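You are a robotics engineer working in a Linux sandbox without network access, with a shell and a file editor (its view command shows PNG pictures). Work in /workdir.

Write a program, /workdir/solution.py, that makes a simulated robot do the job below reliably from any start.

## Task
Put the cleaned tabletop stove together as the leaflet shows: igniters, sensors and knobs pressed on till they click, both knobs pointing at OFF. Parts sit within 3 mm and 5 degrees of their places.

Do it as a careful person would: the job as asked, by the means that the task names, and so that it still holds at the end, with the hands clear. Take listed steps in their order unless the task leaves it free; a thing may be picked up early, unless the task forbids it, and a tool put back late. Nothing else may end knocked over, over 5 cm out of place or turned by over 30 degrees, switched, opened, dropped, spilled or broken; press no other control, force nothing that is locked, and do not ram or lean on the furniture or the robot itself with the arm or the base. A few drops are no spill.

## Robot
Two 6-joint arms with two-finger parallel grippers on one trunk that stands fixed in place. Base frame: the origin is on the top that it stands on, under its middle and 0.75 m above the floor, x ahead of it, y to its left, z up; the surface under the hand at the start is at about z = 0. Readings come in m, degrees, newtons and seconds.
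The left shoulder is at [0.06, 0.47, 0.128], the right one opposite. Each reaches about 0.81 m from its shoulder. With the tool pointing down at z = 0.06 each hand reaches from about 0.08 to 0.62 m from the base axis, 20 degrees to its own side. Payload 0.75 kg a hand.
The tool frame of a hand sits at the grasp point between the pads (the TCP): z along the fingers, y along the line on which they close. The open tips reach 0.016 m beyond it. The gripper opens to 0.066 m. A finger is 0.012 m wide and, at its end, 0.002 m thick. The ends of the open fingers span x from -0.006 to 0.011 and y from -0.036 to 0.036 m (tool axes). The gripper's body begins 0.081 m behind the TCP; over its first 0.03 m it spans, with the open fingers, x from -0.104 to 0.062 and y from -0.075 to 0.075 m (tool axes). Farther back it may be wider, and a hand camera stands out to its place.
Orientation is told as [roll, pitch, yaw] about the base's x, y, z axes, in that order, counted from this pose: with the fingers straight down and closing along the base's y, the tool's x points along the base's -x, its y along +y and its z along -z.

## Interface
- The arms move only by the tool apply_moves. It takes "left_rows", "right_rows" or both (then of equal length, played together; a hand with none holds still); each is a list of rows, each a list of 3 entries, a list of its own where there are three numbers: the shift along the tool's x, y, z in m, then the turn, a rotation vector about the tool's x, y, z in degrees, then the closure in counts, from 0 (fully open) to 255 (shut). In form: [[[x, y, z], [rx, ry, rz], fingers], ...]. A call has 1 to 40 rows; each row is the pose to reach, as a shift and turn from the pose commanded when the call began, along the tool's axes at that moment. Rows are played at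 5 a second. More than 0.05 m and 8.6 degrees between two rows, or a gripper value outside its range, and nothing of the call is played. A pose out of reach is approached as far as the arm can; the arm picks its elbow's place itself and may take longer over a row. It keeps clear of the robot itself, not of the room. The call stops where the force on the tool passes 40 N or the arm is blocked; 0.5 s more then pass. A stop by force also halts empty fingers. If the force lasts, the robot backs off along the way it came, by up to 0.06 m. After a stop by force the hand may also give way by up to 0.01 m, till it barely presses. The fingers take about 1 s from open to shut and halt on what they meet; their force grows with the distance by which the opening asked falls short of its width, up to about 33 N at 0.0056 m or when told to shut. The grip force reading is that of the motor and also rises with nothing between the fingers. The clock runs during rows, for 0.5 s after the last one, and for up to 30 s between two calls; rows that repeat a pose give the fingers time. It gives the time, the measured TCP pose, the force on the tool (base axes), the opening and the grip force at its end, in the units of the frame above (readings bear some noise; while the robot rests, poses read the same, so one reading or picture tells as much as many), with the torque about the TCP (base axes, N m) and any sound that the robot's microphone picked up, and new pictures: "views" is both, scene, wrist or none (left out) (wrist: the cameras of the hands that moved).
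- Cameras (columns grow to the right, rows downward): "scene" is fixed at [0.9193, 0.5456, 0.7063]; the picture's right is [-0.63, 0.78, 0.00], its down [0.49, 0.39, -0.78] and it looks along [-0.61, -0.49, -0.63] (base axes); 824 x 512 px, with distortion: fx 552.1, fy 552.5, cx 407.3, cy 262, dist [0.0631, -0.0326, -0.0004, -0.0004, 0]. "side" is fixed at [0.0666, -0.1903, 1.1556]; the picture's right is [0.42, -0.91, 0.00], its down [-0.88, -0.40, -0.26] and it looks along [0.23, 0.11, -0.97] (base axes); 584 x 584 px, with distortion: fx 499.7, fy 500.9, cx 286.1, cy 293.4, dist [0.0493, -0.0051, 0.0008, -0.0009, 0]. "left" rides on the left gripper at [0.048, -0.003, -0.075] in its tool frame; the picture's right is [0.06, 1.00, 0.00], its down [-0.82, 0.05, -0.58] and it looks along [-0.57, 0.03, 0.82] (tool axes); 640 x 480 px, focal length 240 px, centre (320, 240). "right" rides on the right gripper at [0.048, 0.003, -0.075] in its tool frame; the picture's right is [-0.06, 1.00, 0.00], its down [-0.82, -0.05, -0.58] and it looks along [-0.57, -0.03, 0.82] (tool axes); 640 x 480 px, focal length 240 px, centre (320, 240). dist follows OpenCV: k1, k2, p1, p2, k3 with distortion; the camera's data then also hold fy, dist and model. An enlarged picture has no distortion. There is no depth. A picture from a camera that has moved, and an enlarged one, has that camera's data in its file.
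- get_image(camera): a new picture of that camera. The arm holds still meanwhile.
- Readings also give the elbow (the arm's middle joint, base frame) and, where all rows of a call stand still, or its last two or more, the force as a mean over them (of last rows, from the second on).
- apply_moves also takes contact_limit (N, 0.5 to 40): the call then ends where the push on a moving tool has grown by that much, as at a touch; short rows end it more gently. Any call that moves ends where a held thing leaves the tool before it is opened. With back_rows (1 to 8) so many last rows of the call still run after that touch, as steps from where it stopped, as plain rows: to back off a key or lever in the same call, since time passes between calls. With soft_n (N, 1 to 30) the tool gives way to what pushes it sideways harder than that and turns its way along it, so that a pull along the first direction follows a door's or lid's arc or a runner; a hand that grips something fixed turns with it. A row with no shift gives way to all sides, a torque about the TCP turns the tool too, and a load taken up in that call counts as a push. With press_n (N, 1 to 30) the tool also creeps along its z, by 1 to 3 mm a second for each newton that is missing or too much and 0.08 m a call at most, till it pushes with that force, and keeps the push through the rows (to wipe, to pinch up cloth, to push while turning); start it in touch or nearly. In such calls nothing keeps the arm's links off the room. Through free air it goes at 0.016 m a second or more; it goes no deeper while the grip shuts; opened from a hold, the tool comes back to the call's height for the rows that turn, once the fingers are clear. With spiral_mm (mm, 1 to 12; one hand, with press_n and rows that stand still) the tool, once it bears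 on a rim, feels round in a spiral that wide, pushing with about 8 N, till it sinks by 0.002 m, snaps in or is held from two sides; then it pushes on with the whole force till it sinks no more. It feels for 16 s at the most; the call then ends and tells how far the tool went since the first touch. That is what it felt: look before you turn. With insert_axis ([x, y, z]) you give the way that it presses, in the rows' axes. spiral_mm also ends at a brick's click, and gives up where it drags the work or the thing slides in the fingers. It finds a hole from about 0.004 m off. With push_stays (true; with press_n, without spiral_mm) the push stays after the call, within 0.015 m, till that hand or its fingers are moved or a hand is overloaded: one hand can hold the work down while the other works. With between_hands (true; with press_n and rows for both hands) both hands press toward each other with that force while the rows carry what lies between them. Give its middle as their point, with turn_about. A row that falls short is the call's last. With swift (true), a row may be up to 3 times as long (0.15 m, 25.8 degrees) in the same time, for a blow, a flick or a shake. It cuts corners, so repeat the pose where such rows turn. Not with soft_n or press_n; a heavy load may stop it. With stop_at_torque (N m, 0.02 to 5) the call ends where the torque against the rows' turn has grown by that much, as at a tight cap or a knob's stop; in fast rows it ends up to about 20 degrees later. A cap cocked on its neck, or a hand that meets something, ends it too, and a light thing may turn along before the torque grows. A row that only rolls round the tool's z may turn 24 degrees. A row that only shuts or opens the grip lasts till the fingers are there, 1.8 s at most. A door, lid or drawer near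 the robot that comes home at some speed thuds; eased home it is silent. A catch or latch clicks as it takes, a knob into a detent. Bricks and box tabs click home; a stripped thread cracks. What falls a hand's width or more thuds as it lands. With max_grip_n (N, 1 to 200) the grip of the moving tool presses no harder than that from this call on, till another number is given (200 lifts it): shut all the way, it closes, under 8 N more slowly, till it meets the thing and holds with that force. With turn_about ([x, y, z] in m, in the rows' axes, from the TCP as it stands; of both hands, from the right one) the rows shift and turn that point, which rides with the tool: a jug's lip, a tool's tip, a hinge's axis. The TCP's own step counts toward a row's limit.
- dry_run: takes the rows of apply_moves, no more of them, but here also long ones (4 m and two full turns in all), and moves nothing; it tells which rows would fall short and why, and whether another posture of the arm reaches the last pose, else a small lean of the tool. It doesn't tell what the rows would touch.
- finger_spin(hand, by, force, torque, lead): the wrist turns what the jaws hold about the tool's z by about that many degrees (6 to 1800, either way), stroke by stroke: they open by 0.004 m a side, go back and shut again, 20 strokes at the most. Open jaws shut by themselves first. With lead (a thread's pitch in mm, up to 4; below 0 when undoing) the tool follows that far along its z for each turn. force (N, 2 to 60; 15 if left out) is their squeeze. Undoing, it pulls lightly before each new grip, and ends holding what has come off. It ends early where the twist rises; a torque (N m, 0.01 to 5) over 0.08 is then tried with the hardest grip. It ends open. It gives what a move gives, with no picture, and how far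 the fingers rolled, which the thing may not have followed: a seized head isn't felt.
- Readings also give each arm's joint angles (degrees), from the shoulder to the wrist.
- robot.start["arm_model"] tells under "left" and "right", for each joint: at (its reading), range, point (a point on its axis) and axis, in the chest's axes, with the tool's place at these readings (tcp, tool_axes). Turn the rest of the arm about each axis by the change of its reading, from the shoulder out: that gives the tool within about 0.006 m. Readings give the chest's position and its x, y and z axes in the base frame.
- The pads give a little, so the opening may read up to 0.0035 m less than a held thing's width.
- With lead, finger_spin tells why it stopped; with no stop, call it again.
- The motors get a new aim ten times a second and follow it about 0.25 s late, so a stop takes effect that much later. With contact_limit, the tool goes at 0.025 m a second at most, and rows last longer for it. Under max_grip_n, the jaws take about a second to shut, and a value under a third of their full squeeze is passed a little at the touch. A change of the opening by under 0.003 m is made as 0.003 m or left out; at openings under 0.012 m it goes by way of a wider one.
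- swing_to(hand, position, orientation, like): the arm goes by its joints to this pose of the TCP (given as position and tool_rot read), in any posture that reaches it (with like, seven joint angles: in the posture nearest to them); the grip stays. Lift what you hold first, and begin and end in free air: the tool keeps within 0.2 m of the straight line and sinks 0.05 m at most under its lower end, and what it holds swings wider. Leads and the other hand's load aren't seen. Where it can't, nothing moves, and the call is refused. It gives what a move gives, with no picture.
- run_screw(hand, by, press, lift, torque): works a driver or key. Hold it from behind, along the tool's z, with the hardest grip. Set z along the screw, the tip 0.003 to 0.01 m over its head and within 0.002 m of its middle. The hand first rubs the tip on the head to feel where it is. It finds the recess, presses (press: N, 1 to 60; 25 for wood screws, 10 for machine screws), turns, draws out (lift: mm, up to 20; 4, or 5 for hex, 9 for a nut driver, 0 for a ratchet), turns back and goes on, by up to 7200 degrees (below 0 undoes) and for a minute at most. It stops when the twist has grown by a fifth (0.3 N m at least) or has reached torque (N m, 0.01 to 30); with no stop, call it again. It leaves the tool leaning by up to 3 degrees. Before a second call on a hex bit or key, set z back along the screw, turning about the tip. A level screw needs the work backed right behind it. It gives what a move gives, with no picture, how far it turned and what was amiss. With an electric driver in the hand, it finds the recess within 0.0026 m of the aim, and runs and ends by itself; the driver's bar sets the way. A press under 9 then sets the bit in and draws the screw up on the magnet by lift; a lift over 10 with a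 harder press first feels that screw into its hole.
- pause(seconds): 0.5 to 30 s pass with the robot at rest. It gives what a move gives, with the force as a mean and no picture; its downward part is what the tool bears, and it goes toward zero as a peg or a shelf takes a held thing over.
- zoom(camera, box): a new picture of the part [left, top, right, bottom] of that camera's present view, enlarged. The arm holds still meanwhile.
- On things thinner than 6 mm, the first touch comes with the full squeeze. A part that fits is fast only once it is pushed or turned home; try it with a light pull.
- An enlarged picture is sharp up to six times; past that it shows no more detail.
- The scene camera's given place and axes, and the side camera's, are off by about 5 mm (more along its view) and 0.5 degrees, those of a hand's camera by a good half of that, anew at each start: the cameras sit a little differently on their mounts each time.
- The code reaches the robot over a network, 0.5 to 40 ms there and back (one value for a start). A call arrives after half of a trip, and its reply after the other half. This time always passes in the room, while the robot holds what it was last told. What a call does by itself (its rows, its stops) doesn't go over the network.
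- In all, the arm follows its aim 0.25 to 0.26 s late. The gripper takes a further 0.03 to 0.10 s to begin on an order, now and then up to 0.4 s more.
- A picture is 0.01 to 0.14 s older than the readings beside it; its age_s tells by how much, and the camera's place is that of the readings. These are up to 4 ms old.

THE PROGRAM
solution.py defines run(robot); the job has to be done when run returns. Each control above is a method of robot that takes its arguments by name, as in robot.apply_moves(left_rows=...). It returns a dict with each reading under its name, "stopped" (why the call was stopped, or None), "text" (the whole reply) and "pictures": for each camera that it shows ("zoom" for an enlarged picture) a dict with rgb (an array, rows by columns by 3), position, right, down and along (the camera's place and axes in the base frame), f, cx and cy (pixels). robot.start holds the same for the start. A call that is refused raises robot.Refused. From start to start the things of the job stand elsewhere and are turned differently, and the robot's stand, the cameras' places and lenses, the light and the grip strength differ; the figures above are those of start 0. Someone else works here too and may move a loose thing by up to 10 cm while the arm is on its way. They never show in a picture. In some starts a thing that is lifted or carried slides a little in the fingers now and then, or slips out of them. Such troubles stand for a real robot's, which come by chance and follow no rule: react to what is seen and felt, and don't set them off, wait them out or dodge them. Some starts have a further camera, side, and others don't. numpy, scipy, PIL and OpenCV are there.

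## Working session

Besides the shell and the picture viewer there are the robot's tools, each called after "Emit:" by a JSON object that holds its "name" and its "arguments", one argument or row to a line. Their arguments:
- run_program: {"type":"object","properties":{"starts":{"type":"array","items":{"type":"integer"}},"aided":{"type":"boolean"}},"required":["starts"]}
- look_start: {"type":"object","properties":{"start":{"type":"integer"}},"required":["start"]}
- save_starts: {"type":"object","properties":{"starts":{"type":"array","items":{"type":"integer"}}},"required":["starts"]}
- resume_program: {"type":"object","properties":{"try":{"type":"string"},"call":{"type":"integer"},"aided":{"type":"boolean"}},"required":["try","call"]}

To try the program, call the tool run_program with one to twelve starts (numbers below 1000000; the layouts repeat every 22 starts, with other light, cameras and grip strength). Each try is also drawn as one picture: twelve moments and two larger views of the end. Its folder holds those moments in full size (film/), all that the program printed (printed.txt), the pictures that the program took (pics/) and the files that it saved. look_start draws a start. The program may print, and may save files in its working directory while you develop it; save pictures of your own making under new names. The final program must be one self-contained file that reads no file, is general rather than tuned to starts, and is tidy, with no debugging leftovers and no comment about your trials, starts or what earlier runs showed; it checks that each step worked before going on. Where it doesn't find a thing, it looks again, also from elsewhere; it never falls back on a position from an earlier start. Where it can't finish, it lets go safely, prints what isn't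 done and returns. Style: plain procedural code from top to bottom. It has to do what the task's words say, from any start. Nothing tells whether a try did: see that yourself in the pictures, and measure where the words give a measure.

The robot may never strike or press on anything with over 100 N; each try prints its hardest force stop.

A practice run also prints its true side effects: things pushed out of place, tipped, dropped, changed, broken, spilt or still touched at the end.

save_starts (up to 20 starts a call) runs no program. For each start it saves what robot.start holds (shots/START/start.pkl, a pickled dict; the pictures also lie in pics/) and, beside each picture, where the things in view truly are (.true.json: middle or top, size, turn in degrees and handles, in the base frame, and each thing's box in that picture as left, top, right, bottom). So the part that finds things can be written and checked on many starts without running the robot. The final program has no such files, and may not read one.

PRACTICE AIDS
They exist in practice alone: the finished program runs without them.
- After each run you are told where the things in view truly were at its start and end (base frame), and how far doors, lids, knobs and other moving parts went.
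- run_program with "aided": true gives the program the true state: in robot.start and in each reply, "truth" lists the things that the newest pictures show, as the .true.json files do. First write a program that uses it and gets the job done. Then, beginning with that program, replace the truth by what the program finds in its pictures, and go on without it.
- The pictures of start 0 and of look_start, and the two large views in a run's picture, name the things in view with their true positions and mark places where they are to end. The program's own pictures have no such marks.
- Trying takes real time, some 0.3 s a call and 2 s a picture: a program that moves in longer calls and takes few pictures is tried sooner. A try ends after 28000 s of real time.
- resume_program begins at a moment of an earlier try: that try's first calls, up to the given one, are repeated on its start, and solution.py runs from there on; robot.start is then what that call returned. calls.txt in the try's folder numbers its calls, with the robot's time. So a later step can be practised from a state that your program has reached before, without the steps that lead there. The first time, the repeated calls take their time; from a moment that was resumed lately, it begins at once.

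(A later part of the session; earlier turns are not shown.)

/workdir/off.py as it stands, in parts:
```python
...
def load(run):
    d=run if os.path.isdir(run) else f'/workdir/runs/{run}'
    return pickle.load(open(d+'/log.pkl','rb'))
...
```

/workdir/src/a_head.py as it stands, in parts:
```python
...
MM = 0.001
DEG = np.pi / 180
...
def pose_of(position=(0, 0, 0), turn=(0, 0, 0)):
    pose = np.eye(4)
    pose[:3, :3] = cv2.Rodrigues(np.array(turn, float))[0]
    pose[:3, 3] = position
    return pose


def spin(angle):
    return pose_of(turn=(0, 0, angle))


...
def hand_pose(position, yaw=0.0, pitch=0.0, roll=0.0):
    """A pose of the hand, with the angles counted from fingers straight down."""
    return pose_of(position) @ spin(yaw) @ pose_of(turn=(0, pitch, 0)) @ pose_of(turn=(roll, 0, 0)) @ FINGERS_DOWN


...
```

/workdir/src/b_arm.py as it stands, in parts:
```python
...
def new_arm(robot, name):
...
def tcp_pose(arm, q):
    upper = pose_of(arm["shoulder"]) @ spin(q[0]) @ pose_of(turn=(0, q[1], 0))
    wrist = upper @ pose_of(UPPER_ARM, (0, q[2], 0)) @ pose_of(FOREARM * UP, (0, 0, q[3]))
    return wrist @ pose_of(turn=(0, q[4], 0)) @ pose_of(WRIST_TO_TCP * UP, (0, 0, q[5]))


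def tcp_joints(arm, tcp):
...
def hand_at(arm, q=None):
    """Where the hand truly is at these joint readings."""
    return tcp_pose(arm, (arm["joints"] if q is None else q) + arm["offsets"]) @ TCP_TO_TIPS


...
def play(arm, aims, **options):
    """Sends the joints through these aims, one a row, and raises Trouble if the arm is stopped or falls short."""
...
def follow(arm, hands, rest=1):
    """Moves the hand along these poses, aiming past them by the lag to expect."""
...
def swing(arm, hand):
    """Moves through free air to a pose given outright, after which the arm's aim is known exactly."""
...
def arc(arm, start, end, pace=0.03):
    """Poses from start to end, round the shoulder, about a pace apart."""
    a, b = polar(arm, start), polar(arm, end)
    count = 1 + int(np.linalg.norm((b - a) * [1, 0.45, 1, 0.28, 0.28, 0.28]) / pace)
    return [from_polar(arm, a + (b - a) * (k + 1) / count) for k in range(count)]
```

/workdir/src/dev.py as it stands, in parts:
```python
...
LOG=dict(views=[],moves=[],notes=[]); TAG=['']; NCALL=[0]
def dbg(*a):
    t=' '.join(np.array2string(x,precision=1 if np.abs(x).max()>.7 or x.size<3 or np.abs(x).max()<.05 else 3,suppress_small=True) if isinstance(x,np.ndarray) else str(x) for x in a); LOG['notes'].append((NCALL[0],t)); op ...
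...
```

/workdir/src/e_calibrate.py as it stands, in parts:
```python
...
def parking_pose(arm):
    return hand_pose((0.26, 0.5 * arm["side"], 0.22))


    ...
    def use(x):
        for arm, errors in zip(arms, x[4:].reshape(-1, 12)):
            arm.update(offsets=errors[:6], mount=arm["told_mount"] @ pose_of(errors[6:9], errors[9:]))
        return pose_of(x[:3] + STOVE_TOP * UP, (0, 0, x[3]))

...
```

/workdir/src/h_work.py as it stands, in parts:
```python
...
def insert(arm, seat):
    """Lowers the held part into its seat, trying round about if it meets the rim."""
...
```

```bash
cd /workdir && cat mk.sh; cat src/dev.py; cat src/a_head.py src/b_arm.py; cat src/exp3.py; cat show.py off.py
```

```text
#!/bin/bash
# builds solution.py with the harness; "final" builds it without
cd /workdir/src
if [ "$1" = final ]; then for f in [a-z]_*.py; do grep -v '#dbg' $f; echo; echo; done | python3 -c "import sys;sys.stdout.write(sys.stdin.read().rstrip()+'\n')" > ../solution.py
else for f in [a-z]_*.py "$@" dev.py; do cat $f; echo; echo; done > ../solution.py; fi
python3 -m py_compile ../solution.py


# ================= development harness =================
import pickle as _pickle, time as _time
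LOG=dict(views=[],moves=[],notes=[]); TAG=['']; NCALL=[0]
def dbg(*a):
    t=' '.join(np.array2string(x,precision=1 if np.abs(x).max()>.7 or x.size<3 or np.abs(x).max()<.05 else 3,suppress_small=True) if isinstance(x,np.ndarray) else str(x) for x in a); LOG['notes'].append((NCALL[0],t)); open('dbg.txt','a').write('%d %s\n'%(NCALL[0],t))
_look=look; _take=take_readings
def _armstate(arm): return {k:(v.copy() if hasattr(v,'copy') else v) for k,v in arm.items() if k not in('robot','reply','load')}
def look(arm,box=WHOLE):
    import inspect
    v=_look(arm,box)
    ok,jpg=cv2.imencode('.png',v['image'].astype(np.uint8))
    LOG['views'].append(dict(tag=TAG[0],caller=inspect.stack()[1].function,png=jpg,arm=_armstate(arm),box=box,nmove=len(LOG['moves']),truth=_TR[0],load=arm['load'] and arm['load']['name'],things=[dict(t) for t in LOG['world']['things']] if 'world' in LOG else None,stove=LOG['world']['stove'] if 'world' in LOG else None,**{k:v[k] for k in('f','gap','centre','joints')}))
    v['id']=len(LOG['views'])-1
    return v
def take_readings(arm,reply):
    _take(arm,reply)
    LOG['moves'].append(dict(tag=TAG[0],name=arm['name'],joints=arm['joints'],aim=arm.get('aim'),call=NCALL[0],offsets=arm['offsets'],reply={k:v for k,v in reply.items() if k not in('pictures','truth','text','arm_model')}))
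_TR=[None]
class _Spy:
    def __init__(s,r): s._r=r; s.start=r.start; s.Refused=r.Refused
    def __getattr__(s,n):
        f=getattr(s._r,n)
        def g(**kw):
            NCALL[0]+=1; r=f(**kw)
            if r.get('stopped') or 'sound' in r['text'] or 'out of reach' in r['text']: dbg('   reply:',r.get('stopped'),[l for l in r['text'].split('\n') if 'sound' in l or 'reach' in l])
            if r.get('truth'): _TR[0]=r['truth']
            return r
        return g
_run=run
def run(robot):
    np.set_printoptions(precision=4,suppress=True,linewidth=200)
    LOG['truth0']=robot.start.get('truth')
    try: _run(_Spy(robot))
    finally:
        w=LOG.pop('world',None)
        if w: LOG['stove']=w['stove']; LOG['things']=w['things']
        _pickle.dump(LOG,open('log.pkl','wb'))
"""Puts the tabletop stove together, in the order of its leaflet.

Each arm first calibrates itself and its hand camera on the bare stove. The parts are then found on the
table and fitted one by one: looked at, gripped, measured in the hand, lowered or pressed home, and checked.
Lengths are in metres and angles in radians; a pose is a 4 x 4 matrix in the base frame.
"""
import itertools

import cv2
import numpy as np
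from scipy.ndimage import gaussian_filter1d
from scipy.spatial.transform import Rotation

MM = 0.001
DEG = np.pi / 180
UP = np.array([0.0, 0.0, 1.0])


class Trouble(Exception):
    """A step did not work out."""


# ---------------------------------------------------------------- poses

def pose_of(position=(0, 0, 0), turn=(0, 0, 0)):
    pose = np.eye(4)
    pose[:3, :3] = cv2.Rodrigues(np.array(turn, float))[0]
    pose[:3, 3] = position
    return pose


def spin(angle):
    return pose_of(turn=(0, 0, angle))


def raised(pose, height):
    return pose_of(height * UP) @ pose


def inverse(pose):
    return np.linalg.inv(pose)


def moved(pose, points):
    return np.asarray(points) @ pose[:3, :3].T + pose[:3, 3]


def turn_of(pose):
    return Rotation.from_matrix(pose[:3, :3]).as_rotvec()


def yaw_of(pose):
    return np.arctan2(pose[1, 0], pose[0, 0])


def tilt_of(pose):
    return np.arccos(np.clip(pose[2, 2], -1, 1))


def wrapped(angle, period=2 * np.pi):
    return (angle + period / 2) % period - period / 2


def heading(angle):
    return np.array([np.cos(angle), np.sin(angle), 0.0])


def unit(vectors):
    return vectors / (np.linalg.norm(vectors, axis=-1, keepdims=True) + 1e-12)


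def hand_pose(position, yaw=0.0, pitch=0.0, roll=0.0):
    """A pose of the hand, with the angles counted from fingers straight down."""
    return pose_of(position) @ spin(yaw) @ pose_of(turn=(0, pitch, 0)) @ pose_of(turn=(roll, 0, 0)) @ FINGERS_DOWN


def best_fit(residuals, spread, start=None, rounds=4):
    """The parameters that make the residuals small, given their prior spread around zero; outliers count little."""
    spread = np.asarray(spread, float)
    x = np.zeros(len(spread)) if start is None else start / spread
    for _ in range(rounds):
        error = residuals(x * spread)
        slope = np.array([(residuals((x + step) * spread) - error) / 1e-3 for step in 1e-3 * np.eye(len(x))]).T
        for _ in range(3):
            weighted = slope.T / (1 + error ** 2)
            step = -np.linalg.solve(weighted @ slope + np.eye(len(x)), weighted @ error + x)
            x, error = x + step, error + slope @ step
    return x * spread


# ---------------------------------------------------------------- the arms

FINGERS_DOWN = np.diag([-1.0, 1.0, -1.0, 1.0])
UPPER_ARM = np.array([0.0595, 0.0, 0.3])
FOREARM = 0.3
WRIST_TO_TCP = 0.1997
TCP_TO_TIPS = pose_of((4 * MM, 0, 16.5 * MM))  # A hand's pose is that of the point between its fingers' ends.
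FULL_GAP = 0.0659
STIFFNESS = np.array([200.0, 240.0, 230.0, 80.0, 150.0, 40.0])  # N m per radian, shoulder to wrist


def new_arm(robot, name):
    side = 1 if name == "left" else -1
    picture = robot.start["pictures"][name]
    arm = dict(robot=robot, name=name, side=side, shoulder=np.array([0.06, 0.47 * side, 0.128]),
               offsets=np.zeros(6), closure=0, load=None)
    take_readings(arm, robot.start)
    arm["told_mount"] = arm["mount"] = inverse(tcp_pose(arm, arm["joints"])) @ camera_pose(picture)
    arm.update(aim=arm["joints"], pull=np.zeros(6))
    return arm


def tcp_pose(arm, q):
    upper = pose_of(arm["shoulder"]) @ spin(q[0]) @ pose_of(turn=(0, q[1], 0))
    wrist = upper @ pose_of(UPPER_ARM, (0, q[2], 0)) @ pose_of(FOREARM * UP, (0, 0, q[3]))
    return wrist @ pose_of(turn=(0, q[4], 0)) @ pose_of(WRIST_TO_TCP * UP, (0, 0, q[5]))


def tcp_joints(arm, tcp):
    wrist = tcp[:3, 3] - WRIST_TO_TCP * tcp[:3, 2] - arm["shoulder"]
    upper, kink = np.linalg.norm(UPPER_ARM), np.arctan2(UPPER_ARM[0], UPPER_ARM[2])
    bend = np.arccos(np.clip((wrist @ wrist - upper ** 2 - FOREARM ** 2) / (2 * upper * FOREARM), -1, 1))
    waist = np.arctan2(wrist[1], wrist[0])
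    lean = np.arctan2(np.hypot(*wrist[:2]), wrist[2]) - np.arctan2(FOREARM * np.sin(bend), upper + FOREARM * np.cos(bend))
    rest = (spin(waist) @ pose_of(turn=(0, lean + bend, 0))).T @ tcp
    return np.array([waist, lean - kink, bend + kink, np.arctan2(rest[1, 2], rest[0, 2]),
                     np.arccos(np.clip(rest[2, 2], -1, 1)), np.arctan2(rest[2, 1], -rest[2, 0])])


def hand_at(arm, q=None):
    """Where the hand truly is at these joint readings."""
    return tcp_pose(arm, (arm["joints"] if q is None else q) + arm["offsets"]) @ TCP_TO_TIPS


def joints_for(arm, hand):
    return tcp_joints(arm, hand @ inverse(TCP_TO_TIPS)) - arm["offsets"]


def wrist_of(hand):
    return moved(hand, -TCP_TO_TIPS[:3, 3] - WRIST_TO_TCP * UP)


def reachable(arm, hand):
    """Whether the joints allow this pose, with the wrist ahead of the trunk and the fingers off the arm's foot."""
    q = joints_for(arm, hand) / DEG
    wrist = wrist_of(hand)
    return bool(-95 < q[1] < 64 and 36 < q[2] < 165 and abs(q[3]) < 80 and 22 < q[4] < 120 and abs(q[5]) < 168
                and wrist[0] + 0.235 * arm["side"] * wrist[1] > 0.18)


def take_readings(arm, reply):
    name = arm["name"]
    roll, pitch, yaw = np.array(reply[name + "_tool_rot"]) * DEG
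    arm["joints"] = tcp_joints(arm, hand_pose(reply[name + "_position"], yaw, pitch, roll))
    arm["gap"] = reply[name + "_finger_gap"]
    arm["force"] = np.array(reply[name + "_contact_force"])
    arm["reply"] = reply


def joint_lag(arm, q):
    """How far the joints rest from their aim under their own weight, and by how much friction widens that."""
    out = np.hypot(*(wrist_of(hand_at(arm, q)) - arm["shoulder"])[:2])
    sag = np.array([0, 2.8 * out - 0.3, 0.55, 0, 0, 0])
    friction = np.array([0.14, max(1.9 * out - 0.25, 0.15), 0.45, 0.2, 0.22, 0.2])
    return sag * DEG, friction * DEG


def play(arm, aims, **options):
    """Sends the joints through these aims, one a row, and raises Trouble if the arm is stopped or falls short."""
    poses = [tcp_pose(arm, arm["aim"])]
    for before, aim in zip([arm["aim"]] + aims, aims):
        step = inverse(poses[-1]) @ tcp_pose(arm, aim)
        count = 1 + int(max(np.linalg.norm(step[:3, 3]) / 0.042, np.linalg.norm(turn_of(step)) / (7.5 * DEG)))
        poses += [tcp_pose(arm, before + (aim - before) * (k + 1) / count) for k in range(count)]
        arm["pull"] = np.where(np.abs(aim - before) > 1e-5, np.sign(aim - before), arm["pull"])
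    for first in range(0, len(poses) - 1, 40):
        steps = [inverse(poses[first]) @ pose for pose in poses[first + 1:first + 41]]
        rows = [[step[:3, 3].tolist(), (turn_of(step) / DEG).tolist(), arm["closure"]] for step in steps]
        reply = arm["robot"].apply_moves(**{arm["name"] + "_rows": rows}, views="none", **options)
        take_readings(arm, reply)
        if reply["stopped"] or "out of reach" in reply["text"]:
            arm["aim"] = arm["joints"]
            raise Trouble(reply["stopped"] or "the arm fell short")
    arm["aim"] = aims[-1]


def follow(arm, hands, rest=1):
    """Moves the hand along these poses, aiming past them by the lag to expect."""
    aims, last = [], arm["joints"]
    for hand in hands:
        q = joints_for(arm, hand)
        sag, friction = joint_lag(arm, q)
        aims.append(q - sag + friction * np.tanh((q - last) / (0.1 * DEG)))
        last = q
    play(arm, aims + aims[-1:] * rest)


def nudge(arm, hand):
    """Moves the aim by what the joints still lack, and across their friction where they have to turn back."""
    lack = joints_for(arm, hand) - arm["joints"]
    lack *= np.abs(lack) > 0.03 * DEG
    turning_back = np.sign(lack) * (lack * arm["pull"] < 0)
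    play(arm, [arm["aim"] + lack + 1.4 * turning_back * joint_lag(arm, arm["joints"])[1]] * 2)


def settle(arm, hand, within, point=(0, 0, 0)):
    """Corrects the hand's place until a point of it is this near its goal sideways, and near it in height."""
    for k in range(8):
        error = moved(hand, point) - moved(hand_at(arm), point)
        if np.hypot(*error[:2]) < within * (1 + k / 7) and abs(error[2]) < 3 * within:
            dbg('settle',k,error/MM)  #dbg
            return
        nudge(arm, hand)
    dbg('unsettled',(moved(hand, point) - moved(hand_at(arm), point))/MM)  #dbg


def lead_for(arm, point, force):
    """By how much the joints' aim has to lead for a point of the hand to push straight down with this force."""
    heights = [moved(hand_at(arm, arm["joints"] + step), point)[2] for step in 1e-4 * np.eye(7, 6)]
    return -force * (np.array(heights[:6]) - heights[6]) / 1e-4 / STIFFNESS


def relax(arm):
    """Takes the aim back to where the arm is, so that it pushes on nothing."""
    play(arm, [arm["joints"] - joint_lag(arm, arm["joints"])[0]] * 2)


def set_fingers(arm, gap):
    arm["closure"] = int(np.clip(255 * (1 - gap / FULL_GAP), 0, 255))
    play(arm, [arm["aim"]] * 2)


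def swing(arm, hand):
    """Moves through free air to a pose given outright, after which the arm's aim is known exactly."""
    q = joints_for(arm, hand)
    aim = q - joint_lag(arm, q)[0]
    tcp = tcp_pose(arm, aim)
    angles = Rotation.from_matrix((tcp @ FINGERS_DOWN)[:3, :3]).as_euler("xyz", degrees=True)
    like = np.insert(aim / DEG * [-arm["side"], 1, 1, -arm["side"], 1, -arm["side"]], 2, 0)
    reply = arm["robot"].swing_to(hand=arm["name"], position=tcp[:3, 3].tolist(), orientation=angles.tolist(),
                                  like=like.tolist())
    take_readings(arm, reply)
    arm["aim"] = arm["joints"] if reply["stopped"] else aim
    if reply["stopped"]:
        raise Trouble(reply["stopped"])


def polar(arm, hand):
    """The wrist's distance and bearing from the shoulder, the hand's height, and its angles from that bearing."""
    wrist = wrist_of(hand) - arm["shoulder"]
    bearing = np.arctan2(wrist[1], wrist[0])
    roll, pitch, yaw = Rotation.from_matrix((hand @ FINGERS_DOWN)[:3, :3]).as_euler("xyz")
    return np.array([np.hypot(*wrist[:2]), bearing, hand[2, 3], wrapped(yaw - bearing), pitch, roll])


def from_polar(arm, place):
    out, bearing, height, yaw, pitch, roll = place
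    hand = hand_pose((0, 0, 0), bearing + yaw, pitch, roll)
    hand[:3, 3] = arm["shoulder"] + out * heading(bearing) - wrist_of(hand)
    hand[2, 3] = height
    return hand


def arc(arm, start, end, pace=0.03):
    """Poses from start to end, round the shoulder, about a pace apart."""
    a, b = polar(arm, start), polar(arm, end)
    count = 1 + int(np.linalg.norm((b - a) * [1, 0.45, 1, 0.28, 0.28, 0.28]) / pace)
    return [from_polar(arm, a + (b - a) * (k + 1) / count) for k in range(count)]


def run(robot):
    arms=[new_arm(robot,n) for n in('left','right')]
    for arm in arms: swing(arm,parking_pose(arm))
    rng=np.random.default_rng(1); R=LOG['R']=[]
    for arm,P in ((arms[1],hand_pose((.4,0,.14),60*DEG,-16*DEG)),(arms[0],hand_pose((.33,.1,.12),-50*DEG,0))):
        follow(arm,arc(arm,hand_at(arm),P)); swing(arm,P); a0=arm['aim'].copy()
        def rec(tag): R.append((arm['name'],tag,arm['aim'].copy(),arm['joints'].copy()))
        rec('start')
        for j,st in ((0,.05),(1,.2),(2,.13),(3,.07),(4,.07)):
            for d in [1]*10+[-1]*20+[1]*10:
                play(arm,[arm['aim']+np.eye(6)[j]*d*st*DEG]); rec('stair%d'%j)
        for n in (1,3,8):
            for k in range(20):
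                b=a0+rng.uniform(-1,1,6)*[.6,1.5,1.5,1,1,1]*DEG; a=arm['aim']
                play(arm,[a+(b-a)*(i+1)/n for i in range(n)]+[b]); rec('ramp%d'%n)
        A=np.array([.3,1.2,1.1,.5,.5,.5])*DEG
        for n,per,amp in ((8,2,1),(8,2,2),(16,2,1.5),(16,4,1.2)):
            for k in range(12):
                b=a0+rng.uniform(-1,1,6)*[.3,.5,.5,.5,.5,.5]*DEG
                play(arm,[b+A*amp*np.cos(2*np.pi*i/per)*(1-i/n) for i in range(n)]+[b]); rec('dither%d_%d_%g'%(n,per,amp))
        for pace in (.001,.003,.008):
            for k in range(10):
                Q=pose_of(rng.uniform(-3,3,3)*MM)@tcp_pose(arm,a0)
                play(arm,[tcp_joints(arm,raised(Q,.024))]*2); rec('up')
                play(arm,[tcp_joints(arm,raised(Q,h)) for h in np.arange(.024-pace,-1e-6,-pace)]+[tcp_joints(arm,Q)]); rec('down%g'%pace)
        follow(arm,arc(arm,hand_at(arm),parking_pose(arm)))
import sys,re
from off import *
def show(run,ids,cols=3,w=640,gam=.75,out='tmp/a.png',marks=True):
    L=load(run); ims=[]
    for i in ids:
        l=L['views'][i]; v=mkview(l); sh=[]
        if marks and l.get('things'):
            for t in l['things']:
                if t['pose'] is not None and not (l['load']==t['name'] and not t['fitted']): sh.append((KINDS[t['name']]['shape'],t['pose']))
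            if l['load']: sh.append((KINDS[l['load']]['shape'],v['hand']@l['arm']['in_hand']))
        ims.append(draw(v,sh,gam,'%d %s %s'%(i,l['tag'],l['caller'])))
    mont.montage(ims,out,cols,w)
if __name__=='__main__':
    ids=[]
    for a in sys.argv[2].split(','):
        ids+=list(range(int(a.split('-')[0]),int(a.split('-')[-1])+1))
    show(sys.argv[1],ids,*[int(x) for x in sys.argv[3:5]],marks=len(sys.argv)<6)
"""offline helpers: loads the sources and logs"""
import pickle,sys,glob,os,numpy as np,cv2,mont
np.set_printoptions(precision=4,suppress=True,linewidth=200)
for _f in sorted(glob.glob('/workdir/src/[a-z]_*.py')): exec(compile(open(_f).read(),_f,'exec'))
def dbg(*a): pass
def load(run):
    d=run if os.path.isdir(run) else f'/workdir/runs/{run}'
    return pickle.load(open(d+'/log.pkl','rb'))
def mkview(l,arm=None):
    v=dict(l); v['arm']=arm if arm is not None else dict(l['arm']); v['image']=cv2.imdecode(l['png'],1).astype(np.float32); place_view(v); return v
def draw(v,shapes=(),gam=1.,txt=None,hid=False):
    im=(255*(v['image'][:,:,::-1]/255)**gam).astype(np.uint8).copy()
    if hid:
        c,_=cv2.findContours(v['hidden'].astype(np.uint8),cv2.RETR_LIST,cv2.CHAIN_APPROX_NONE); cv2.drawContours(im,c,-1,(0,255,255),1)
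    for k,(shape,pose) in enumerate(shapes):
        for sol in shape:
            P,px,n=outline(v,sol[0],pose,5); px=px[in_sight(v,px)]
            for p in px: cv2.circle(im,tuple(((p-.5)*16).astype(int)),12,[(0,255,0),(255,0,255),(255,255,0),(0,0,255)][k%4],-1,cv2.LINE_AA,4)
    if txt: cv2.putText(im,txt,(4,20),0,.6,(0,255,0),2)
    return im
```

```bash
cd /workdir && cat runs/015_start0/dbg.txt | cut -c1-220 | tail -90; tail -5 runs/015_start0/calls.txt | cut -c1-300; cat tmp/sid.py; cat tmp/sv.py
```

```text
32 stove [ 0.429 -0.059  0.058] -0.3003277897170142
34 found flame sensor 14 0.92 [0.188 0.009 0.   ]
34 found flame sensor 14 0.9 [ 0.179 -0.041  0.   ]
34 found igniter 14 0.92 [ 0.184 -0.078  0.   ]
34 found igniter 14 0.88 [ 0.247 -0.051  0.   ]
36 found knob 15 0.94 [ 0.216  0.068 -0.   ]
38 found pan support 16 0.87 [ 0.272  0.239 -0.001]
40 found plate 17 1.0 [0.506 0.447 0.   ]
40 found large burner cap 17 1.0 [0.329 0.478 0.001]
40 found large flame ring 17 1.0 [0.346 0.396 0.001]
40 found large burner base 17 0.93 [ 0.249  0.386 -0.   ]
44 found knob 18 1.0 [ 0.216 -0.145  0.001]
44 found bezel 18 0.98 [0.124 0.07  0.   ]
46 found bezel 19 1.0 [ 0.325 -0.341  0.   ]
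48 found pan support 20 0.9 [ 0.205 -0.354  0.001]
48 found drip ring 20 1.0 [ 0.526 -0.351  0.   ]
48 found small burner cap 20 0.94 [ 0.442 -0.476  0.   ]
50 found small flame ring 21 1.0 [ 0.354 -0.489  0.   ]
50 found small burner base 21 0.94 [ 0.275 -0.492  0.   ]
50 == flame sensor right 0.7 pitch -16 call 50
56 settle 1 [ 0.2 -0.1  0.9]
57 settle 0 [-0.   0.1 -1. ]
58 gap 0.0108 0.0112
60 in hand 24 0.52 [-1.5  0.6  0.6] [-0.015 -0.189 -0.221]
60 stove 0.65 [ 0.309 -0.07  -0.237]
69 unsettled [ 1.2 -0.7  1.6]
70 entered [0.2 1.2 7.9]
78 unsettled [0.4 0.7 1.1]
79 entered [-0.2  1.5  6.7]
80 down [-0.2  1.5  2.2]
81 press 4 [403.7   6.5  64.6] [-1.11, 0.35, 7.78] {} False
82 press 10 [403.7   6.5  64.4] [-1.47, 0.34, 14.83] {} False
83 press 16 [403.3   6.6  63.2] [-0.95, -0.22, 21.54] {} False
84 press 22 [403.1   6.3  59.4] [1.75, 3.82, 23.8] {} False
85 press 28 [403.    6.2  59.1] [1.34, 3.22, 31.45] {} False
86    reply: stopped in row 3 (right hand): the force on the tool passed its limit at 40 N (the readings are from after the stop); the commanded pose is now the measured one []
82 155.6 s apply_moves
83 156.7 s apply_moves
84 157.9 s apply_moves
85 159.0 s apply_moves
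86 160.4 s apply_moves
import sys; sys.path.insert(0,'/workdir')
from off import *
L=load(sys.argv[1]); R=L['R']
for name in ('right','left'):
    arm=dict(shoulder=np.array([.06,.47*(1 if name=='left' else -1),.128]),offsets=np.zeros(6))
    r=[x for x in R if x[0]==name]; print(name,r[0][2]/DEG)
    for j in range(5):
        s=[x for x in r if x[1]=='stair%d'%j]
        if not s: continue
        print(' j',j,'q  ',' '.join('%.2f'%((x[3][j]-r[0][2][j])/DEG) for x in s)); print('     lag',' '.join('%.2f'%((x[3][j]-x[2][j])/DEG) for x in s))
    for tag in dict.fromkeys(x[1] for x in r):
        if tag[:4] in('star','stai'): continue
        s=[x for x in r if x[1]==tag]; lag=np.array([x[3]-x[2] for x in s])/DEG
        E=np.array([hand_at(arm,x[3])[:3,3]-hand_at(arm,x[2])[:3,3] for x in s])/MM
        b=r[0][2][0]; E=E@spin(b)[:3,:3]
        print(' %-16s lag'%tag,lag.mean(0).round(2),'sd',lag.std(0).round(2),' tip rad/tan/z',E.mean(0).round(1),'sd',E.std(0).round(2))
import sys,time; sys.path.insert(0,'/workdir')
from off import *
import off
off.dbg=print
for r in sys.argv[1:]:
    L=load(r); arms={}
    for l in L['views']: arms[l['arm']['name']]=dict(l['arm'],load=None)
    W=new_world(list(arms.values()),L['stove']); t=time.time()
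    for i,l in enumerate(L['views']):
        if l['tag']=='survey': v=mkview(l); v['id']=i; take_stock(W,v)
    print([t['name'] for t in W['things'] if not t['seen']],time.time()-t)
    for name,places in leaflet():
        for seat in places:
            th=[t for t in W['things'] if t['name']==name and not t['fitted'] and t['seen']]
            if not th: continue
            th=max(th,key=lambda t:t['pose'][1,3]); t=time.time(); p=plan_move(W,th,W['stove']@seat)
            print(name,p['arm']['name'],'%.1f'%p['cost'],round(np.arcsin(-p['grip'][0,2])/DEG),'%.1fs'%(time.time()-t)); th.update(pose=W['stove']@seat,fitted=True)
```

View /workdir/start0/pics/000_scene.png

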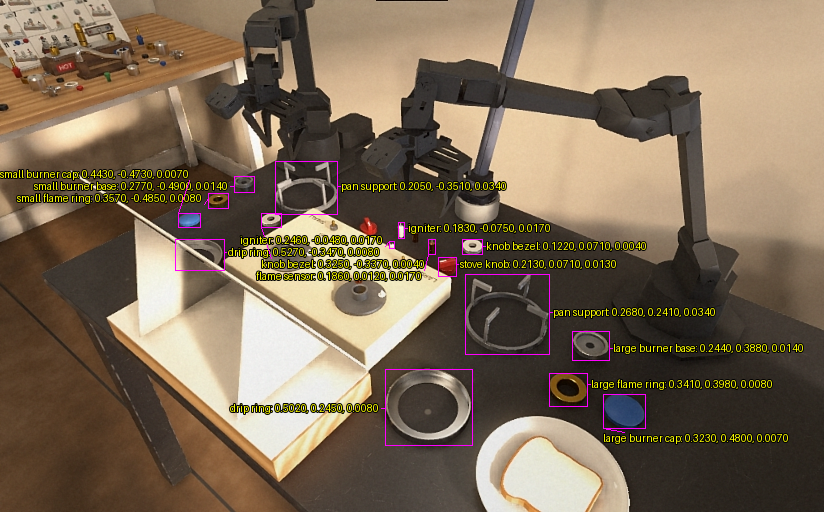

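```bash
cd /workdir && cat > src/exp4.py <<'E'
def run(robot):
    arms=[new_arm(robot,n) for n in('left','right')]
    for arm in arms: swing(arm,parking_pose(arm))
    rng=np.random.default_rng(1); R=LOG['R']=[]
    for arm,P in ((arms[1],hand_pose((.4,0,.13),60*DEG,-16*DEG)),(arms[0],hand_pose((.33,.1,.12),-50*DEG,0))):
        follow(arm,arc(arm,hand_at(arm),P)); swing(arm,P); a0=arm['aim'].copy()
        def rec(tag): R.append((arm['name'],tag,arm['aim'].copy(),arm['joints'].copy()))
        rec('start')
        for nm,d in (('A',[.7,-2.5,-1.5,-1.6,2,0]),('B',[.7,-4,1.5,-1.6,-1.6,0])):
            d=np.array(d)*DEG
            for n in (1,3,8):
                for k in range(9):
                    b=tcp_joints(arm,pose_of(rng.uniform(-3,3,3)*MM)@tcp_pose(arm,a0))
                    play(arm,[b+d]*3+[b+d*(1-(i+1)/n) for i in range(n)]+[b]); rec('%s%d'%(nm,n))
                    if k%3==2:
                        q0=arm['joints']
                        play(arm,[b+np.eye(6)[1]*.25*DEG*(i+1) for i in range(6)]); dbg(nm,n,'shoulder only',(arm['joints']-q0)/DEG*10)
        follow(arm,arc(arm,hand_at(arm),parking_pose(arm)))
E
./mk.sh exp4.py; python3 tmp/sid.py 016_start0 | grep -v '^ j\|  lag '; python3 tmp/sid.py 016_start0 | grep  '^ j\|^     lag ' | head -10
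```

```text
right [53.4939 34.9707 50.6845  1.8389 76.7302 -6.6783]
left [-53.8471  20.6611  77.132    0.      80.6633  -3.8471]
 j 0 q   0.09 0.10 0.10 0.10 0.13 0.20 0.18 0.19 0.20 0.21 0.21 0.22 0.21 0.22 0.22 0.22 0.22 0.21 0.21 0.17 0.12 0.09 -0.06 -0.07 -0.11 -0.11 -0.19 -0.26 -0.25 -0.26 -0.26 -0.24 -0.27 -0.26 -0.26 -0.25 -0.25 -0.25 -0.24 -0.28
     lag 0.04 -0.00 -0.05 -0.10 -0.12 -0.10 -0.17 -0.21 -0.25 -0.29 -0.24 -0.18 -0.14 -0.08 -0.03 0.02 0.07 0.11 0.16 0.17 0.17 0.19 0.09 0.13 0.14 0.19 0.16 0.14 0.20 0.24 0.19 0.16 0.08 0.04 -0.01 -0.05 -0.10 -0.15 -0.19 -0.28
 j 1 q   0.80 0.88 0.93 0.88 0.85 0.95 1.35 1.45 1.50 1.48 1.44 1.48 1.54 1.53 1.53 1.55 1.49 1.47 1.49 1.44 1.38 1.39 0.83 0.78 0.87 0.66 0.45 0.15 -0.50 -0.49 -0.48 -0.51 -0.50 -0.56 -0.52 -0.48 -0.51 -0.52 -0.32 -0.18
     lag 0.60 0.48 0.33 0.08 -0.15 -0.25 -0.05 -0.15 -0.30 -0.52 -0.36 -0.12 0.14 0.33 0.53 0.75 0.89 1.07 1.29 1.44 1.58 1.79 1.43 1.58 1.87 1.86 1.85 1.75 1.30 1.51 1.32 1.09 0.90 0.64 0.48 0.32 0.09 -0.12 -0.12 -0.18
 j 2 q   1.50 1.68 1.70 1.54 1.99 2.19 2.10 2.21 2.25 2.86 3.02 2.53 2.47 2.47 2.14 1.93 1.82 1.80 1.70 1.64 1.64 1.46 1.43 1.43 1.43 1.25 1.37 0.97 0.64 0.29 0.29 0.33 0.65 0.64 0.74 0.79 1.13 1.53 1.45 1.93
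     lag 1.37 1.42 1.31 1.02 1.34 1.41 1.19 1.17 1.08 1.56 1.85 1.49 1.56 1.69 1.49 1.41 1.43 1.54 1.57 1.64 1.77 1.72 1.82 1.95 2.08 2.03 2.28 2.01 1.81 1.59 1.46 1.37 1.56 1.42 1.39 1.31 1.52 1.79 1.58 1.93
 j 3 q   0.15 0.15 0.15 0.15 0.15 0.15 0.15 0.15 0.54 0.54 0.54 0.65 0.65 0.65 0.30 0.31 0.31 0.31 0.31 0.34 0.16 0.10 0.10 0.10 -0.23 -0.23 -0.23 -0.23 -0.51 -0.51 -0.51 -0.51 -0.49 -0.50 -0.50 -0.43 -0.42 -0.42 -0.42 -0.42
     lag 0.08 0.01 -0.06 -0.13 -0.20 -0.27 -0.34 -0.41 -0.09 -0.16 -0.09 0.09 0.16 0.23 -0.05 0.03 0.10 0.17 0.24 0.34 0.23 0.24 0.31 0.38 0.12 0.19 0.26 0.33 0.12 0.19 0.12 0.05 -0.00 -0.08 -0.15 -0.15 -0.21 -0.28 -0.35 -0.42
 j 4 q   0.08 0.06 -0.12 -0.09 -0.09 -0.10 -0.10 -0.11 -0.16 0.01 -0.10 0.04 0.08 0.08 0.11 0.16 0.34 -0.38 -0.40 -0.28 -0.27 -0.22 -0.18 -0.11 -1.04 -1.13 -1.14 -1.19 -1.19 -1.50 -1.53 -1.51 -1.49 -1.47 -0.43 -0.52 -0.52 -0.51 -0.51 -0.51
     lag 0.01 -0.08 -0.33 -0.37 -0.44 -0.52 -0.59 -0.67 -0.79 -0.69 -0.73 -0.52 -0.41 -0.34 -0.24 -0.12 0.13 -0.52 -0.47 -0.28 -0.20 -0.08 0.03 0.17 -0.69 -0.71 -0.65 -0.63 -0.56 -0.80 -0.90 -0.95 -1.00 -1.05 -0.08 -0.24 -0.31 -0.37 -0.44 -0.51
```

Emit:
{"name": "run_program", "arguments": {
  "starts": [0],
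  "aided": true
}}

```text
start 0: the program ran to its end; ended at 320 s after 152 calls; force stops 0; side effects: none; picture: runs/017_start0/film.png
truly, at the start (base frame, m): drip ring middle [0.502, 0.245, 0.008], turned -85.0 degrees; large burner base middle [0.244, 0.388, 0.014], turned -118.0 degrees; large flame ring middle [0.341, 0.398, 0.008], turned -87.0 degrees; large burner cap middle [0.323, 0.48, 0.007], turned -78.0 degrees; pan support middle [0.268, 0.241, 0.034], turned -89.0 degrees; knob bezel middle [0.122, 0.071, 0.004], turned -58.0 degrees; drip ring middle [0.527, -0.347, 0.008], turned -93.0 degrees; small burner base middle [0.277, -0.49, 0.014], turned -106.0 degrees; small flame ring middle [0.357, -0.485, 0.008], turned -74.0 degrees; small burner cap middle [0.443, -0.473, 0.007], turned -85.0 degrees; pan support middle [0.205, -0.351, 0.034], turned -95.0 degrees; knob bezel middle [0.325, -0.337, 0.004], turned -101.0 degrees; igniter middle [0.183, -0.075, 0.017], turned -176.0 degrees; flame sensor middle [0.186, 0.012, 0.017], turned -143.0 degrees; stove knob middle [0.213, 0.071, 0.013], turned -121.0 degrees; igniter middle [0.246, -0.048, 0.017], turned -175.0 degrees
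truly, at the end (base frame, m): drip ring middle [0.502, 0.245, 0.008], turned -85.0 degrees; large burner base middle [0.244, 0.388, 0.014], turned -118.0 degrees; large flame ring middle [0.341, 0.398, 0.008], turned -87.0 degrees; large burner cap middle [0.323, 0.48, 0.007], turned -78.0 degrees; pan support middle [0.268, 0.241, 0.034], turned -89.0 degrees; knob bezel middle [0.122, 0.071, 0.004], turned -58.0 degrees; drip ring middle [0.527, -0.347, 0.008], turned -93.0 degrees; small burner base middle [0.277, -0.49, 0.014], turned -106.0 degrees; small flame ring middle [0.357, -0.485, 0.008], turned -74.0 degrees; small burner cap middle [0.443, -0.473, 0.007], turned -85.0 degrees; pan support middle [0.205, -0.351, 0.034], turned -95.0 degrees; knob bezel middle [0.325, -0.337, 0.004], turned -101.0 degrees; igniter middle [0.183, -0.075, 0.017], turned -176.0 degrees; flame sensor middle [0.186, 0.012, 0.017], turned -143.0 degrees; stove knob middle [0.213, 0.071, 0.013], turned -121.0 degrees; igniter middle [0.246, -0.048, 0.017], turned -175.0 degrees
```

```bash
cd /workdir && python3 - <<'E'
import sys; sys.path.insert(0,'/workdir')
from off import *
for run in ('016_start0','017_start0'):
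  L=load(run); R=L['R']
  for name in ('right','left'):
    arm=dict(shoulder=np.array([.06,.47*(1 if name=='left' else -1),.128]),offsets=np.zeros(6))
    r=[x for x in R if x[0]==name]; print(name,r[0][2]/DEG)
    for tag in dict.fromkeys(x[1] for x in r):
        if tag[:4] in('star','stai','ramp','dith','up'): continue
        s=[x for x in r if x[1]==tag]; lag=np.array([x[3]-x[2] for x in s])/DEG
        E=np.array([hand_at(arm,x[3])[:3,3]-hand_at(arm,x[2])[:3,3] for x in s])/MM
        b=r[0][2][0]; E=E@spin(b)[:3,:3]
        print(' %-10s lag'%tag,lag.mean(0).round(2),'sd',lag.std(0).round(2),' tip rad/tan/z',E.mean(0).round(1),'sd',E.std(0).round(2))
E
cat runs/017_start0/dbg.txt
```

```text
right [53.4939 34.9707 50.6845  1.8389 76.7302 -6.6783]
 down0.001  lag [-0.01  0.87  1.72  0.11 -0.74 -0.16] sd [0.08 0.34 0.24 0.06 0.13 0.06]  tip rad/tan/z [ -2.8   0.2 -18.8] sd [0.43 0.75 3.44]
 down0.003  lag [-0.04  1.06  1.57  0.03 -0.69 -0.19] sd [0.1  0.38 0.32 0.06 0.17 0.11]  tip rad/tan/z [ -2.4  -0.3 -19.8] sd [0.57 0.91 3.93]
 down0.008  lag [ 0.08  0.86  1.65  0.03 -0.79 -0.06] sd [0.11 0.32 0.38 0.05 0.23 0.09]  tip rad/tan/z [ -2.4   0.9 -18.2] sd [0.59 1.05 3.7 ]
left [-53.8471  20.6611  77.132    0.      80.6633  -3.8471]
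 down0.001  lag [ 0.09  0.76 -0.1  -0.03  0.47 -0.15] sd [0.04 0.28 0.16 0.05 0.11 0.06]  tip rad/tan/z [-1.3  0.6 -5.6] sd [0.46 0.36 2.1 ]
 down0.003  lag [ 0.07  0.95 -0.33  0.    0.47 -0.18] sd [0.1  0.32 0.15 0.03 0.09 0.1 ]  tip rad/tan/z [-0.3  0.6 -5.9] sd [0.4  0.73 2.44]
 down0.008  lag [ 0.08  1.19 -0.53  0.    0.57 -0.19] sd [0.13 0.38 0.28 0.03 0.18 0.12]  tip rad/tan/z [ 0.2  0.6 -6.8] sd [0.72 0.99 2.6 ]
right [53.4939 34.889  52.7381  1.855  74.7592 -6.7439]
 A1         lag [ 0.11  0.29  0.22 -0.17  0.13 -0.05] sd [0.16 0.34 0.68 0.12 0.45 0.19]  tip rad/tan/z [-1.2  0.5 -4.5] sd [0.94 1.25 0.6 ]
 A3         lag [ 0.24  0.26  0.41 -0.27  0.03  0.  ] sd [0.09 0.21 0.55 0.07 0.44 0.13]  tip rad/tan/z [-1.4  1.4 -5.2] sd [0.76 0.78 1.66]
 A8         lag [ 0.22  0.19  0.57 -0.25 -0.15 -0.01] sd [0.06 0.21 0.39 0.19 0.25 0.09]  tip rad/tan/z [-1.4  1.3 -5.4] sd [0.73 0.51 0.85]
 B1         lag [ 0.24  0.23  1.06 -0.2  -0.18  0.07] sd [0.1  0.33 0.56 0.07 0.53 0.13]  tip rad/tan/z [-3.   1.7 -8.8] sd [0.85 0.84 1.88]
 B3         lag [ 0.24  0.35  1.13 -0.22 -0.26  0.05] sd [0.09 0.29 0.57 0.16 0.4  0.12]  tip rad/tan/z [ -3.    1.6 -10.4] sd [0.86 0.8  0.88]
 B8         lag [ 0.32  0.27  1.04 -0.36 -0.16  0.15] sd [0.06 0.19 0.28 0.09 0.29 0.08]  tip rad/tan/z [-3.   2.  -9.1] sd [0.4  0.52 0.78]
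left [-53.8471  20.6611  77.132    0.      80.6633  -3.8471]
 A1         lag [ 0.27  0.39 -0.3  -0.07  0.49  0.06] sd [0.22 0.14 0.28 0.09 0.29 0.19]  tip rad/tan/z [-0.5  1.9 -1.6] sd [0.77 1.71 1.38]
 A3         lag [ 0.17  0.2   0.27 -0.1   0.1  -0.03] sd [0.13 0.13 0.24 0.11 0.22 0.07]  tip rad/tan/z [-1.6  1.  -3. ] sd [0.53 0.76 0.76]
 A8         lag [ 0.24  0.19  0.29 -0.18  0.03  0.01] sd [0.09 0.16 0.2  0.14 0.18 0.07]  tip rad/tan/z [-1.4  1.3 -3.1] sd [0.45 0.59 0.82]
 B1         lag [-0.05  0.2   0.99 -0.11 -0.26 -0.29] sd [0.12 0.28 0.48 0.07 0.32 0.14]  tip rad/tan/z [-3.6 -0.9 -6.7] sd [1.12 1.01 0.73]
 B3         lag [ 0.23  0.13  1.02 -0.16 -0.34 -0.  ] sd [0.12 0.12 0.21 0.1  0.14 0.14]  tip rad/tan/z [-3.4  1.2 -6.3] sd [0.54 1.01 0.67]
 B8         lag [ 0.17  0.21  0.87 -0.12 -0.25  0.  ] sd [0.08 0.16 0.22 0.08 0.16 0.09]  tip rad/tan/z [-3.   0.9 -6.2] sd [0.56 0.42 0.58]
8 A 1 shoulder only [ -1.9   9.5  15.2   3.  -10.2   0.5]
12 A 1 shoulder only [-0.5 18.9 -0.1  2.8  2.7 -1.9]
16 A 1 shoulder only [-0.  17.2  3.8  0.4 -0.8  0.1]
20 A 3 shoulder only [-1.5 15.9  3.4  2.4  1.1  0.2]
24 A 3 shoulder only [-1.6 15.   2.6  2.4 -1.2 -1.8]
28 A 3 shoulder only [-0.  16.8 -0.6  2.1  0.2  2.7]
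32 A 8 shoulder only [-1.  19.9  1.   4.6  3.8  1. ]
36 A 8 shoulder only [ 0.2 16.2  3.4 -0.8  1.5  0.7]
40 A 8 shoulder only [-0.5 13.4  1.1  0.5 -4.3  0.9]
44 B 1 shoulder only [-0.2 20.4 -0.5  1.1  2.4  0.7]
48 B 1 shoulder only [-0.3  8.3  2.8  0.8 -5.  -1.8]
52 B 1 shoulder only [-0.6 17.2 -3.2  2.9  8.4 -1.9]
56 B 3 shoulder only [-0.  12.9  0.5  2.8  0.   1.7]
60 B 3 shoulder only [-2.4 13.2  1.2  2.  -3.1 -1.3]
64 B 3 shoulder only [-0.3 10.2  2.2  3.1 -4.9 -0.5]
68 B 8 shoulder only [-0.  14.9 -3.8  2.5  3.2 -1.1]
72 B 8 shoulder only [ 0.1 11.1  2.1  1.7 -4.   0.2]
76 B 8 shoulder only [-0.4 13.2 -0.1  2.5 -3.8 -2.3]
83 A 1 shoulder only [-1.4 15.3  3.9  0.1 -5.2 -1.4]
87 A 1 shoulder only [-0.4 11.6 10.7  0.2 -9.3 -0.4]
91 A 1 shoulder only [-2.  10.9  9.5  3.3 -9.2 -0.4]
95 A 3 shoulder only [-0.4 14.7  2.7 -0.  -2.4  0.6]
99 A 3 shoulder only [-1.  16.2  3.3  0.2 -5.5 -1. ]
103 A 3 shoulder only [-0.1 13.   3.2  0.1 -3.2 -0.1]
107 A 8 shoulder only [-1.8 14.4  2.1  4.  -2.2  0.5]
111 A 8 shoulder only [ 0.1 17.1  1.8 -0.1 -2.8  0.2]
115 A 8 shoulder only [-0.4 17.4  4.8 -0.3 -4.1  0.7]
119 B 1 shoulder only [ 0.1 17.3 -5.8  0.   3.6  4.1]
123 B 1 shoulder only [-0.3 16.5 -4.  -0.1  1.5  3.7]
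127 B 1 shoulder only [ 0.1 16.6 -1.3  0.  -0.3  3.1]
131 B 3 shoulder only [-1.  12.4  0.7 -0.7 -1.2 -0.8]
135 B 3 shoulder only [-0.7 15.8 -1.1  1.   1.5  1.2]
139 B 3 shoulder only [-0.4 19.  -4.4  0.   1.5  1.6]
143 B 8 shoulder only [-0.  13.8 -1.7  0.1  0.9 -0. ]
147 B 8 shoulder only [-0.7 15.7 -5.6  0.1  2.9 -0.8]
151 B 8 shoulder only [-0.3 15.2 -1.   0.9  2.9  1.6]
```

```bash
cd /workdir && python3 - <<'E'
import sys; sys.path.insert(0,'/workdir')
from off import *
L=load('017_start0'); M=L['moves']
print(M[10]['reply'])
D=[]
for m in M[6:150]:
    n=m['name']; s=1 if n=='left' else -1
    j=np.delete(np.array(m['reply'][n+'_joint angles']),2)*[-s,1,1,-s,1,-s]
    D.append(m['joints']/DEG-j)
    if 10<len(D)<25: print(n,j,(m['joints']/DEG).round(2),(m['aim']/DEG).round(2))
D=np.array(D); print(D[:70].mean(0),D[:70].std(0)); print(D[80:].mean(0),D[80:].std(0))
E
```

```text
{'stopped': None, 'clock': 17.2, 'left_position': [0.2649, 0.5002, 0.2368], 'left_tool_rot': [0.1, 0.2, -0.1], 'left_contact_force': [1.7, 0.4, 0.4], 'left_torque': [-0.02, 0.01, -0.01], 'left_finger_gap': 0.0659, 'left_gripper_force': 0.1, 'left_joint angles': [-8.3, -28.7, 0.0, 115.4, -0.1, 93.5, -8.4], 'left_elbow': [-0.031, 0.457, 0.4201], 'right_position': [0.3972, -0.0006, 0.1574], 'right_tool_rot': [-0.3, -16.9, 60.2], 'right_contact_force': [-0.1, 0.9, 1.2], 'right_torque': [-0.05, 0.03, 0.01], 'right_finger_gap': 0.0659, 'right_gripper_force': 0.1, 'right_joint angles': [53.8, 34.9, 0.0, 53.5, 1.7, 74.9, -6.6], 'right_elbow': [0.1898, -0.2922, 0.34], "right joints allow a turn about the tool's z of": [180.0, -160.0], 'chest position': [0.0002, 0.0001, 0.1281], 'chest axes': [[1.0, 0.0, 0.0], [0.0, 1.0, 0.0], [0.0, 0.0, 1.0]]}
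right [53.3 35.8 51.7  1.9 75.5 -7.1] [53.29 35.75 51.77  1.89 75.48 -7.08] [53.6  34.68 52.54  1.82 75.16 -6.62]
right [53.3 37.5 52.1  1.9 75.4 -7.1] [53.29 37.47 52.16  1.93 75.4  -7.07] [53.34 35.68 51.32  1.9  75.39 -6.88]
right [53.8 34.3 53.5  1.5 75.2 -6.9] [53.75 34.33 53.48  1.52 75.25 -6.84] [53.34 37.18 51.32  1.9  75.39 -6.88]
right [53.6 35.  52.8  1.6 75.5 -6.9] [53.61 34.95 52.92  1.61 75.4  -6.91] [53.48 34.24 53.32  1.86 74.82 -6.76]
right [53.6 35.5 52.   1.6 75.5 -6.9] [53.64 35.51 52.08  1.64 75.38 -6.87] [53.33 34.39 53.45  1.91 74.54 -6.92]
right [53.5 37.1 52.4  1.8 75.6 -6.8] [53.49 37.1  52.42  1.88 75.5  -6.85] [53.39 35.36 51.44  1.88 75.59 -6.82]
right [53.9 35.1 53.2  1.5 75.  -6.5] [53.92 35.06 53.16  1.47 74.94 -6.39] [53.39 36.86 51.44  1.88 75.59 -6.82]
right [54.2 34.6 53.7  1.4 74.8 -6.2] [54.21 34.61 53.74  1.43 74.7  -6.2 ] [53.75 34.47 53.52  1.78 74.39 -6.49]
right [53.6 34.9 53.5  1.6 74.8 -6.9] [53.66 34.96 53.47  1.6  74.84 -6.87] [53.78 34.67 52.72  1.76 74.99 -6.44]
right [53.5 36.5 53.7  1.8 74.8 -7.1] [53.5  36.46 53.74  1.84 74.71 -7.05] [53.35 34.68 52.71  1.9  75.   -6.88]
right [53.7 35.1 52.9  1.6 74.8 -6.7] [53.64 35.11 53.    1.68 74.67 -6.61] [53.35 36.18 52.71  1.9  75.   -6.88]
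right [54.  35.5 52.4  1.5 75.1 -6.5] [54.   35.4  52.57  1.43 74.98 -6.49] [53.49 34.93 52.37  1.85 75.08 -6.73]
right [53.3 35.  53.6  1.8 74.7 -7.3] [53.31 34.9  53.7   1.82 74.6  -7.27] [53.81 34.99 52.36  1.75 75.03 -6.41]
right [53.3 36.6 53.7  2.  74.7 -7.1] [53.3  36.58 53.63  2.03 74.62 -7.  ] [53.22 34.78 52.58  1.94 75.04 -7.02]
[ 0.0033 -0.0149  0.0396  0.0044 -0.0726  0.0519] [0.0307 0.0511 0.0943 0.0466 0.0686 0.0457]
[-0.0014 -0.012   0.0196 -0.0096 -0.0574 -0.0454] [0.0332 0.0421 0.057  0.0449 0.0589 0.0454]
```

```bash
cd /workdir && ls runs; cat > tmp/lag2.py <<'E'
import sys; sys.path.insert(0,'/workdir')
from off import *
import matplotlib; matplotlib.use('Agg'); import matplotlib.pyplot as plt
rows=[]
for d in sorted(glob.glob('runs/*'))[int(sys.argv[1]):]:
    try: L=load(d)
    except Exception: continue
    M=L.get('moves',[]) if isinstance(L,dict) else []
    last={}
    for k,m in enumerate(M):
        if not isinstance(m,dict) or m.get('aim') is None: continue
        n=m['name']
        if n in last:
            p=last[n]; aim=m['aim']   # aim logged before update => aim of previous call
            if 'pp' in p and not p['reply'].get('stopped'):
                rows.append((n=='left',p['joints'],aim,p['joints']-p['pp'],int(d[5:8])))
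            m['pp']=p['joints']
        last[n]=m
q=np.array([r[1] for r in rows]); lag=(q-np.array([r[2] for r in rows]))/DEG; dq=np.array([r[3] for r in rows])/DEG; run=np.array([r[4] for r in rows])
e=0.0595*np.cos(q[:,1])+.3*np.sin(q[:,1]); f=.3*np.sin(q[:,1]+q[:,2]); h=.1*np.sin(q[:,1]+q[:,2]+q[:,4])
fig,ax=plt.subplots(1,3,figsize=(15,5))
for a,j,g in zip(ax,(1,2,4),(e+f+h,f+h,h)):
    ok=(np.abs(lag).max(1)<5)&(np.abs(dq[:,j])>2)
    a.scatter(g[ok],lag[ok,j],c=np.where(dq[ok,j]>0,'r','b'),s=8); a.grid(); a.set_title('j%d red=increasing'%j)
plt.tight_layout(); plt.savefig('tmp/a.png',dpi=80); print(len(rows),set(run))
E
python3 tmp/lag2.py 0
```

```text
002_start0
003_start0
004_start0
005_start0
006_start0
007_start0
008_start0
009_start0
010_start0
010_start11
011_start0
012_start0
013_start0
013_start16
013_start17
014_start0
014_start11
014_start17
015_start0
016_start0
017_start0Traceback (most recent call last):
  File "/workdir/tmp/lag2.py", line 3, in <module>
    import matplotlib; matplotlib.use('Agg'); import matplotlib.pyplot as plt
    ^^^^^^^^^^^^^^^^^
ModuleNotFoundError: No module named 'matplotlib'
```

```bash
cd /workdir && python3 - <<'E'
s=open('tmp/lag2.py').read()
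s=s.replace("import matplotlib; matplotlib.use('Agg'); import matplotlib.pyplot as plt\n","")
s=s[:s.index("fig,ax")]+'''
for j,g in zip((0,1,2,3,4,5),(e*0,e+f+h,f+h,h*0,h,h*0)):
    for sg in (1,-1):
        ok=(np.abs(lag).max(1)<5)&(dq[:,j]*sg>2.5)
        print('j',j,sg,ok.sum(),' '.join('[%.2f n%d %.2f±%.2f]'%(lo,k.sum(),lag[k,j].mean(),lag[k,j].std()) for lo in np.arange(-.1,.8,.1) for k in [ok&(g>=lo-1e-6)&(g<lo+.1-1e-6)] if k.sum()>1))
print(len(rows),set(run))
'''
open('tmp/lag2.py','w').write(s)
E
python3 tmp/lag2.py 0
```

```text
j 0 1 106 [0.00 n106 -0.11±0.20]
j 0 -1 99 [0.00 n99 0.09±0.18]
j 1 1 117 [0.20 n23 0.10±0.17] [0.30 n18 0.17±0.20] [0.40 n48 0.31±0.29] [0.50 n27 0.35±0.28]
j 1 -1 88 [0.10 n7 0.53±0.22] [0.20 n29 0.78±0.19] [0.30 n20 1.19±0.34] [0.40 n21 1.70±0.25] [0.50 n11 1.68±0.79]
j 2 1 161 [0.20 n96 -0.04±0.27] [0.30 n65 0.85±0.81]
j 2 -1 155 [0.20 n75 0.76±0.50] [0.30 n80 1.55±1.18]
j 3 1 63 [0.00 n63 -0.11±0.27]
j 3 -1 64 [0.00 n64 0.13±0.22]
j 4 1 155 [-0.10 n66 -0.10±0.27] [0.00 n89 -0.44±0.68]
j 4 -1 154 [-0.10 n29 0.01±0.29] [0.00 n125 -0.04±0.50]
j 5 1 96 [0.00 n96 -0.18±0.22]
j 5 -1 99 [0.00 n99 0.16±0.26]
1138 {np.int64(13), np.int64(14), np.int64(15), np.int64(16), np.int64(17)}
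```

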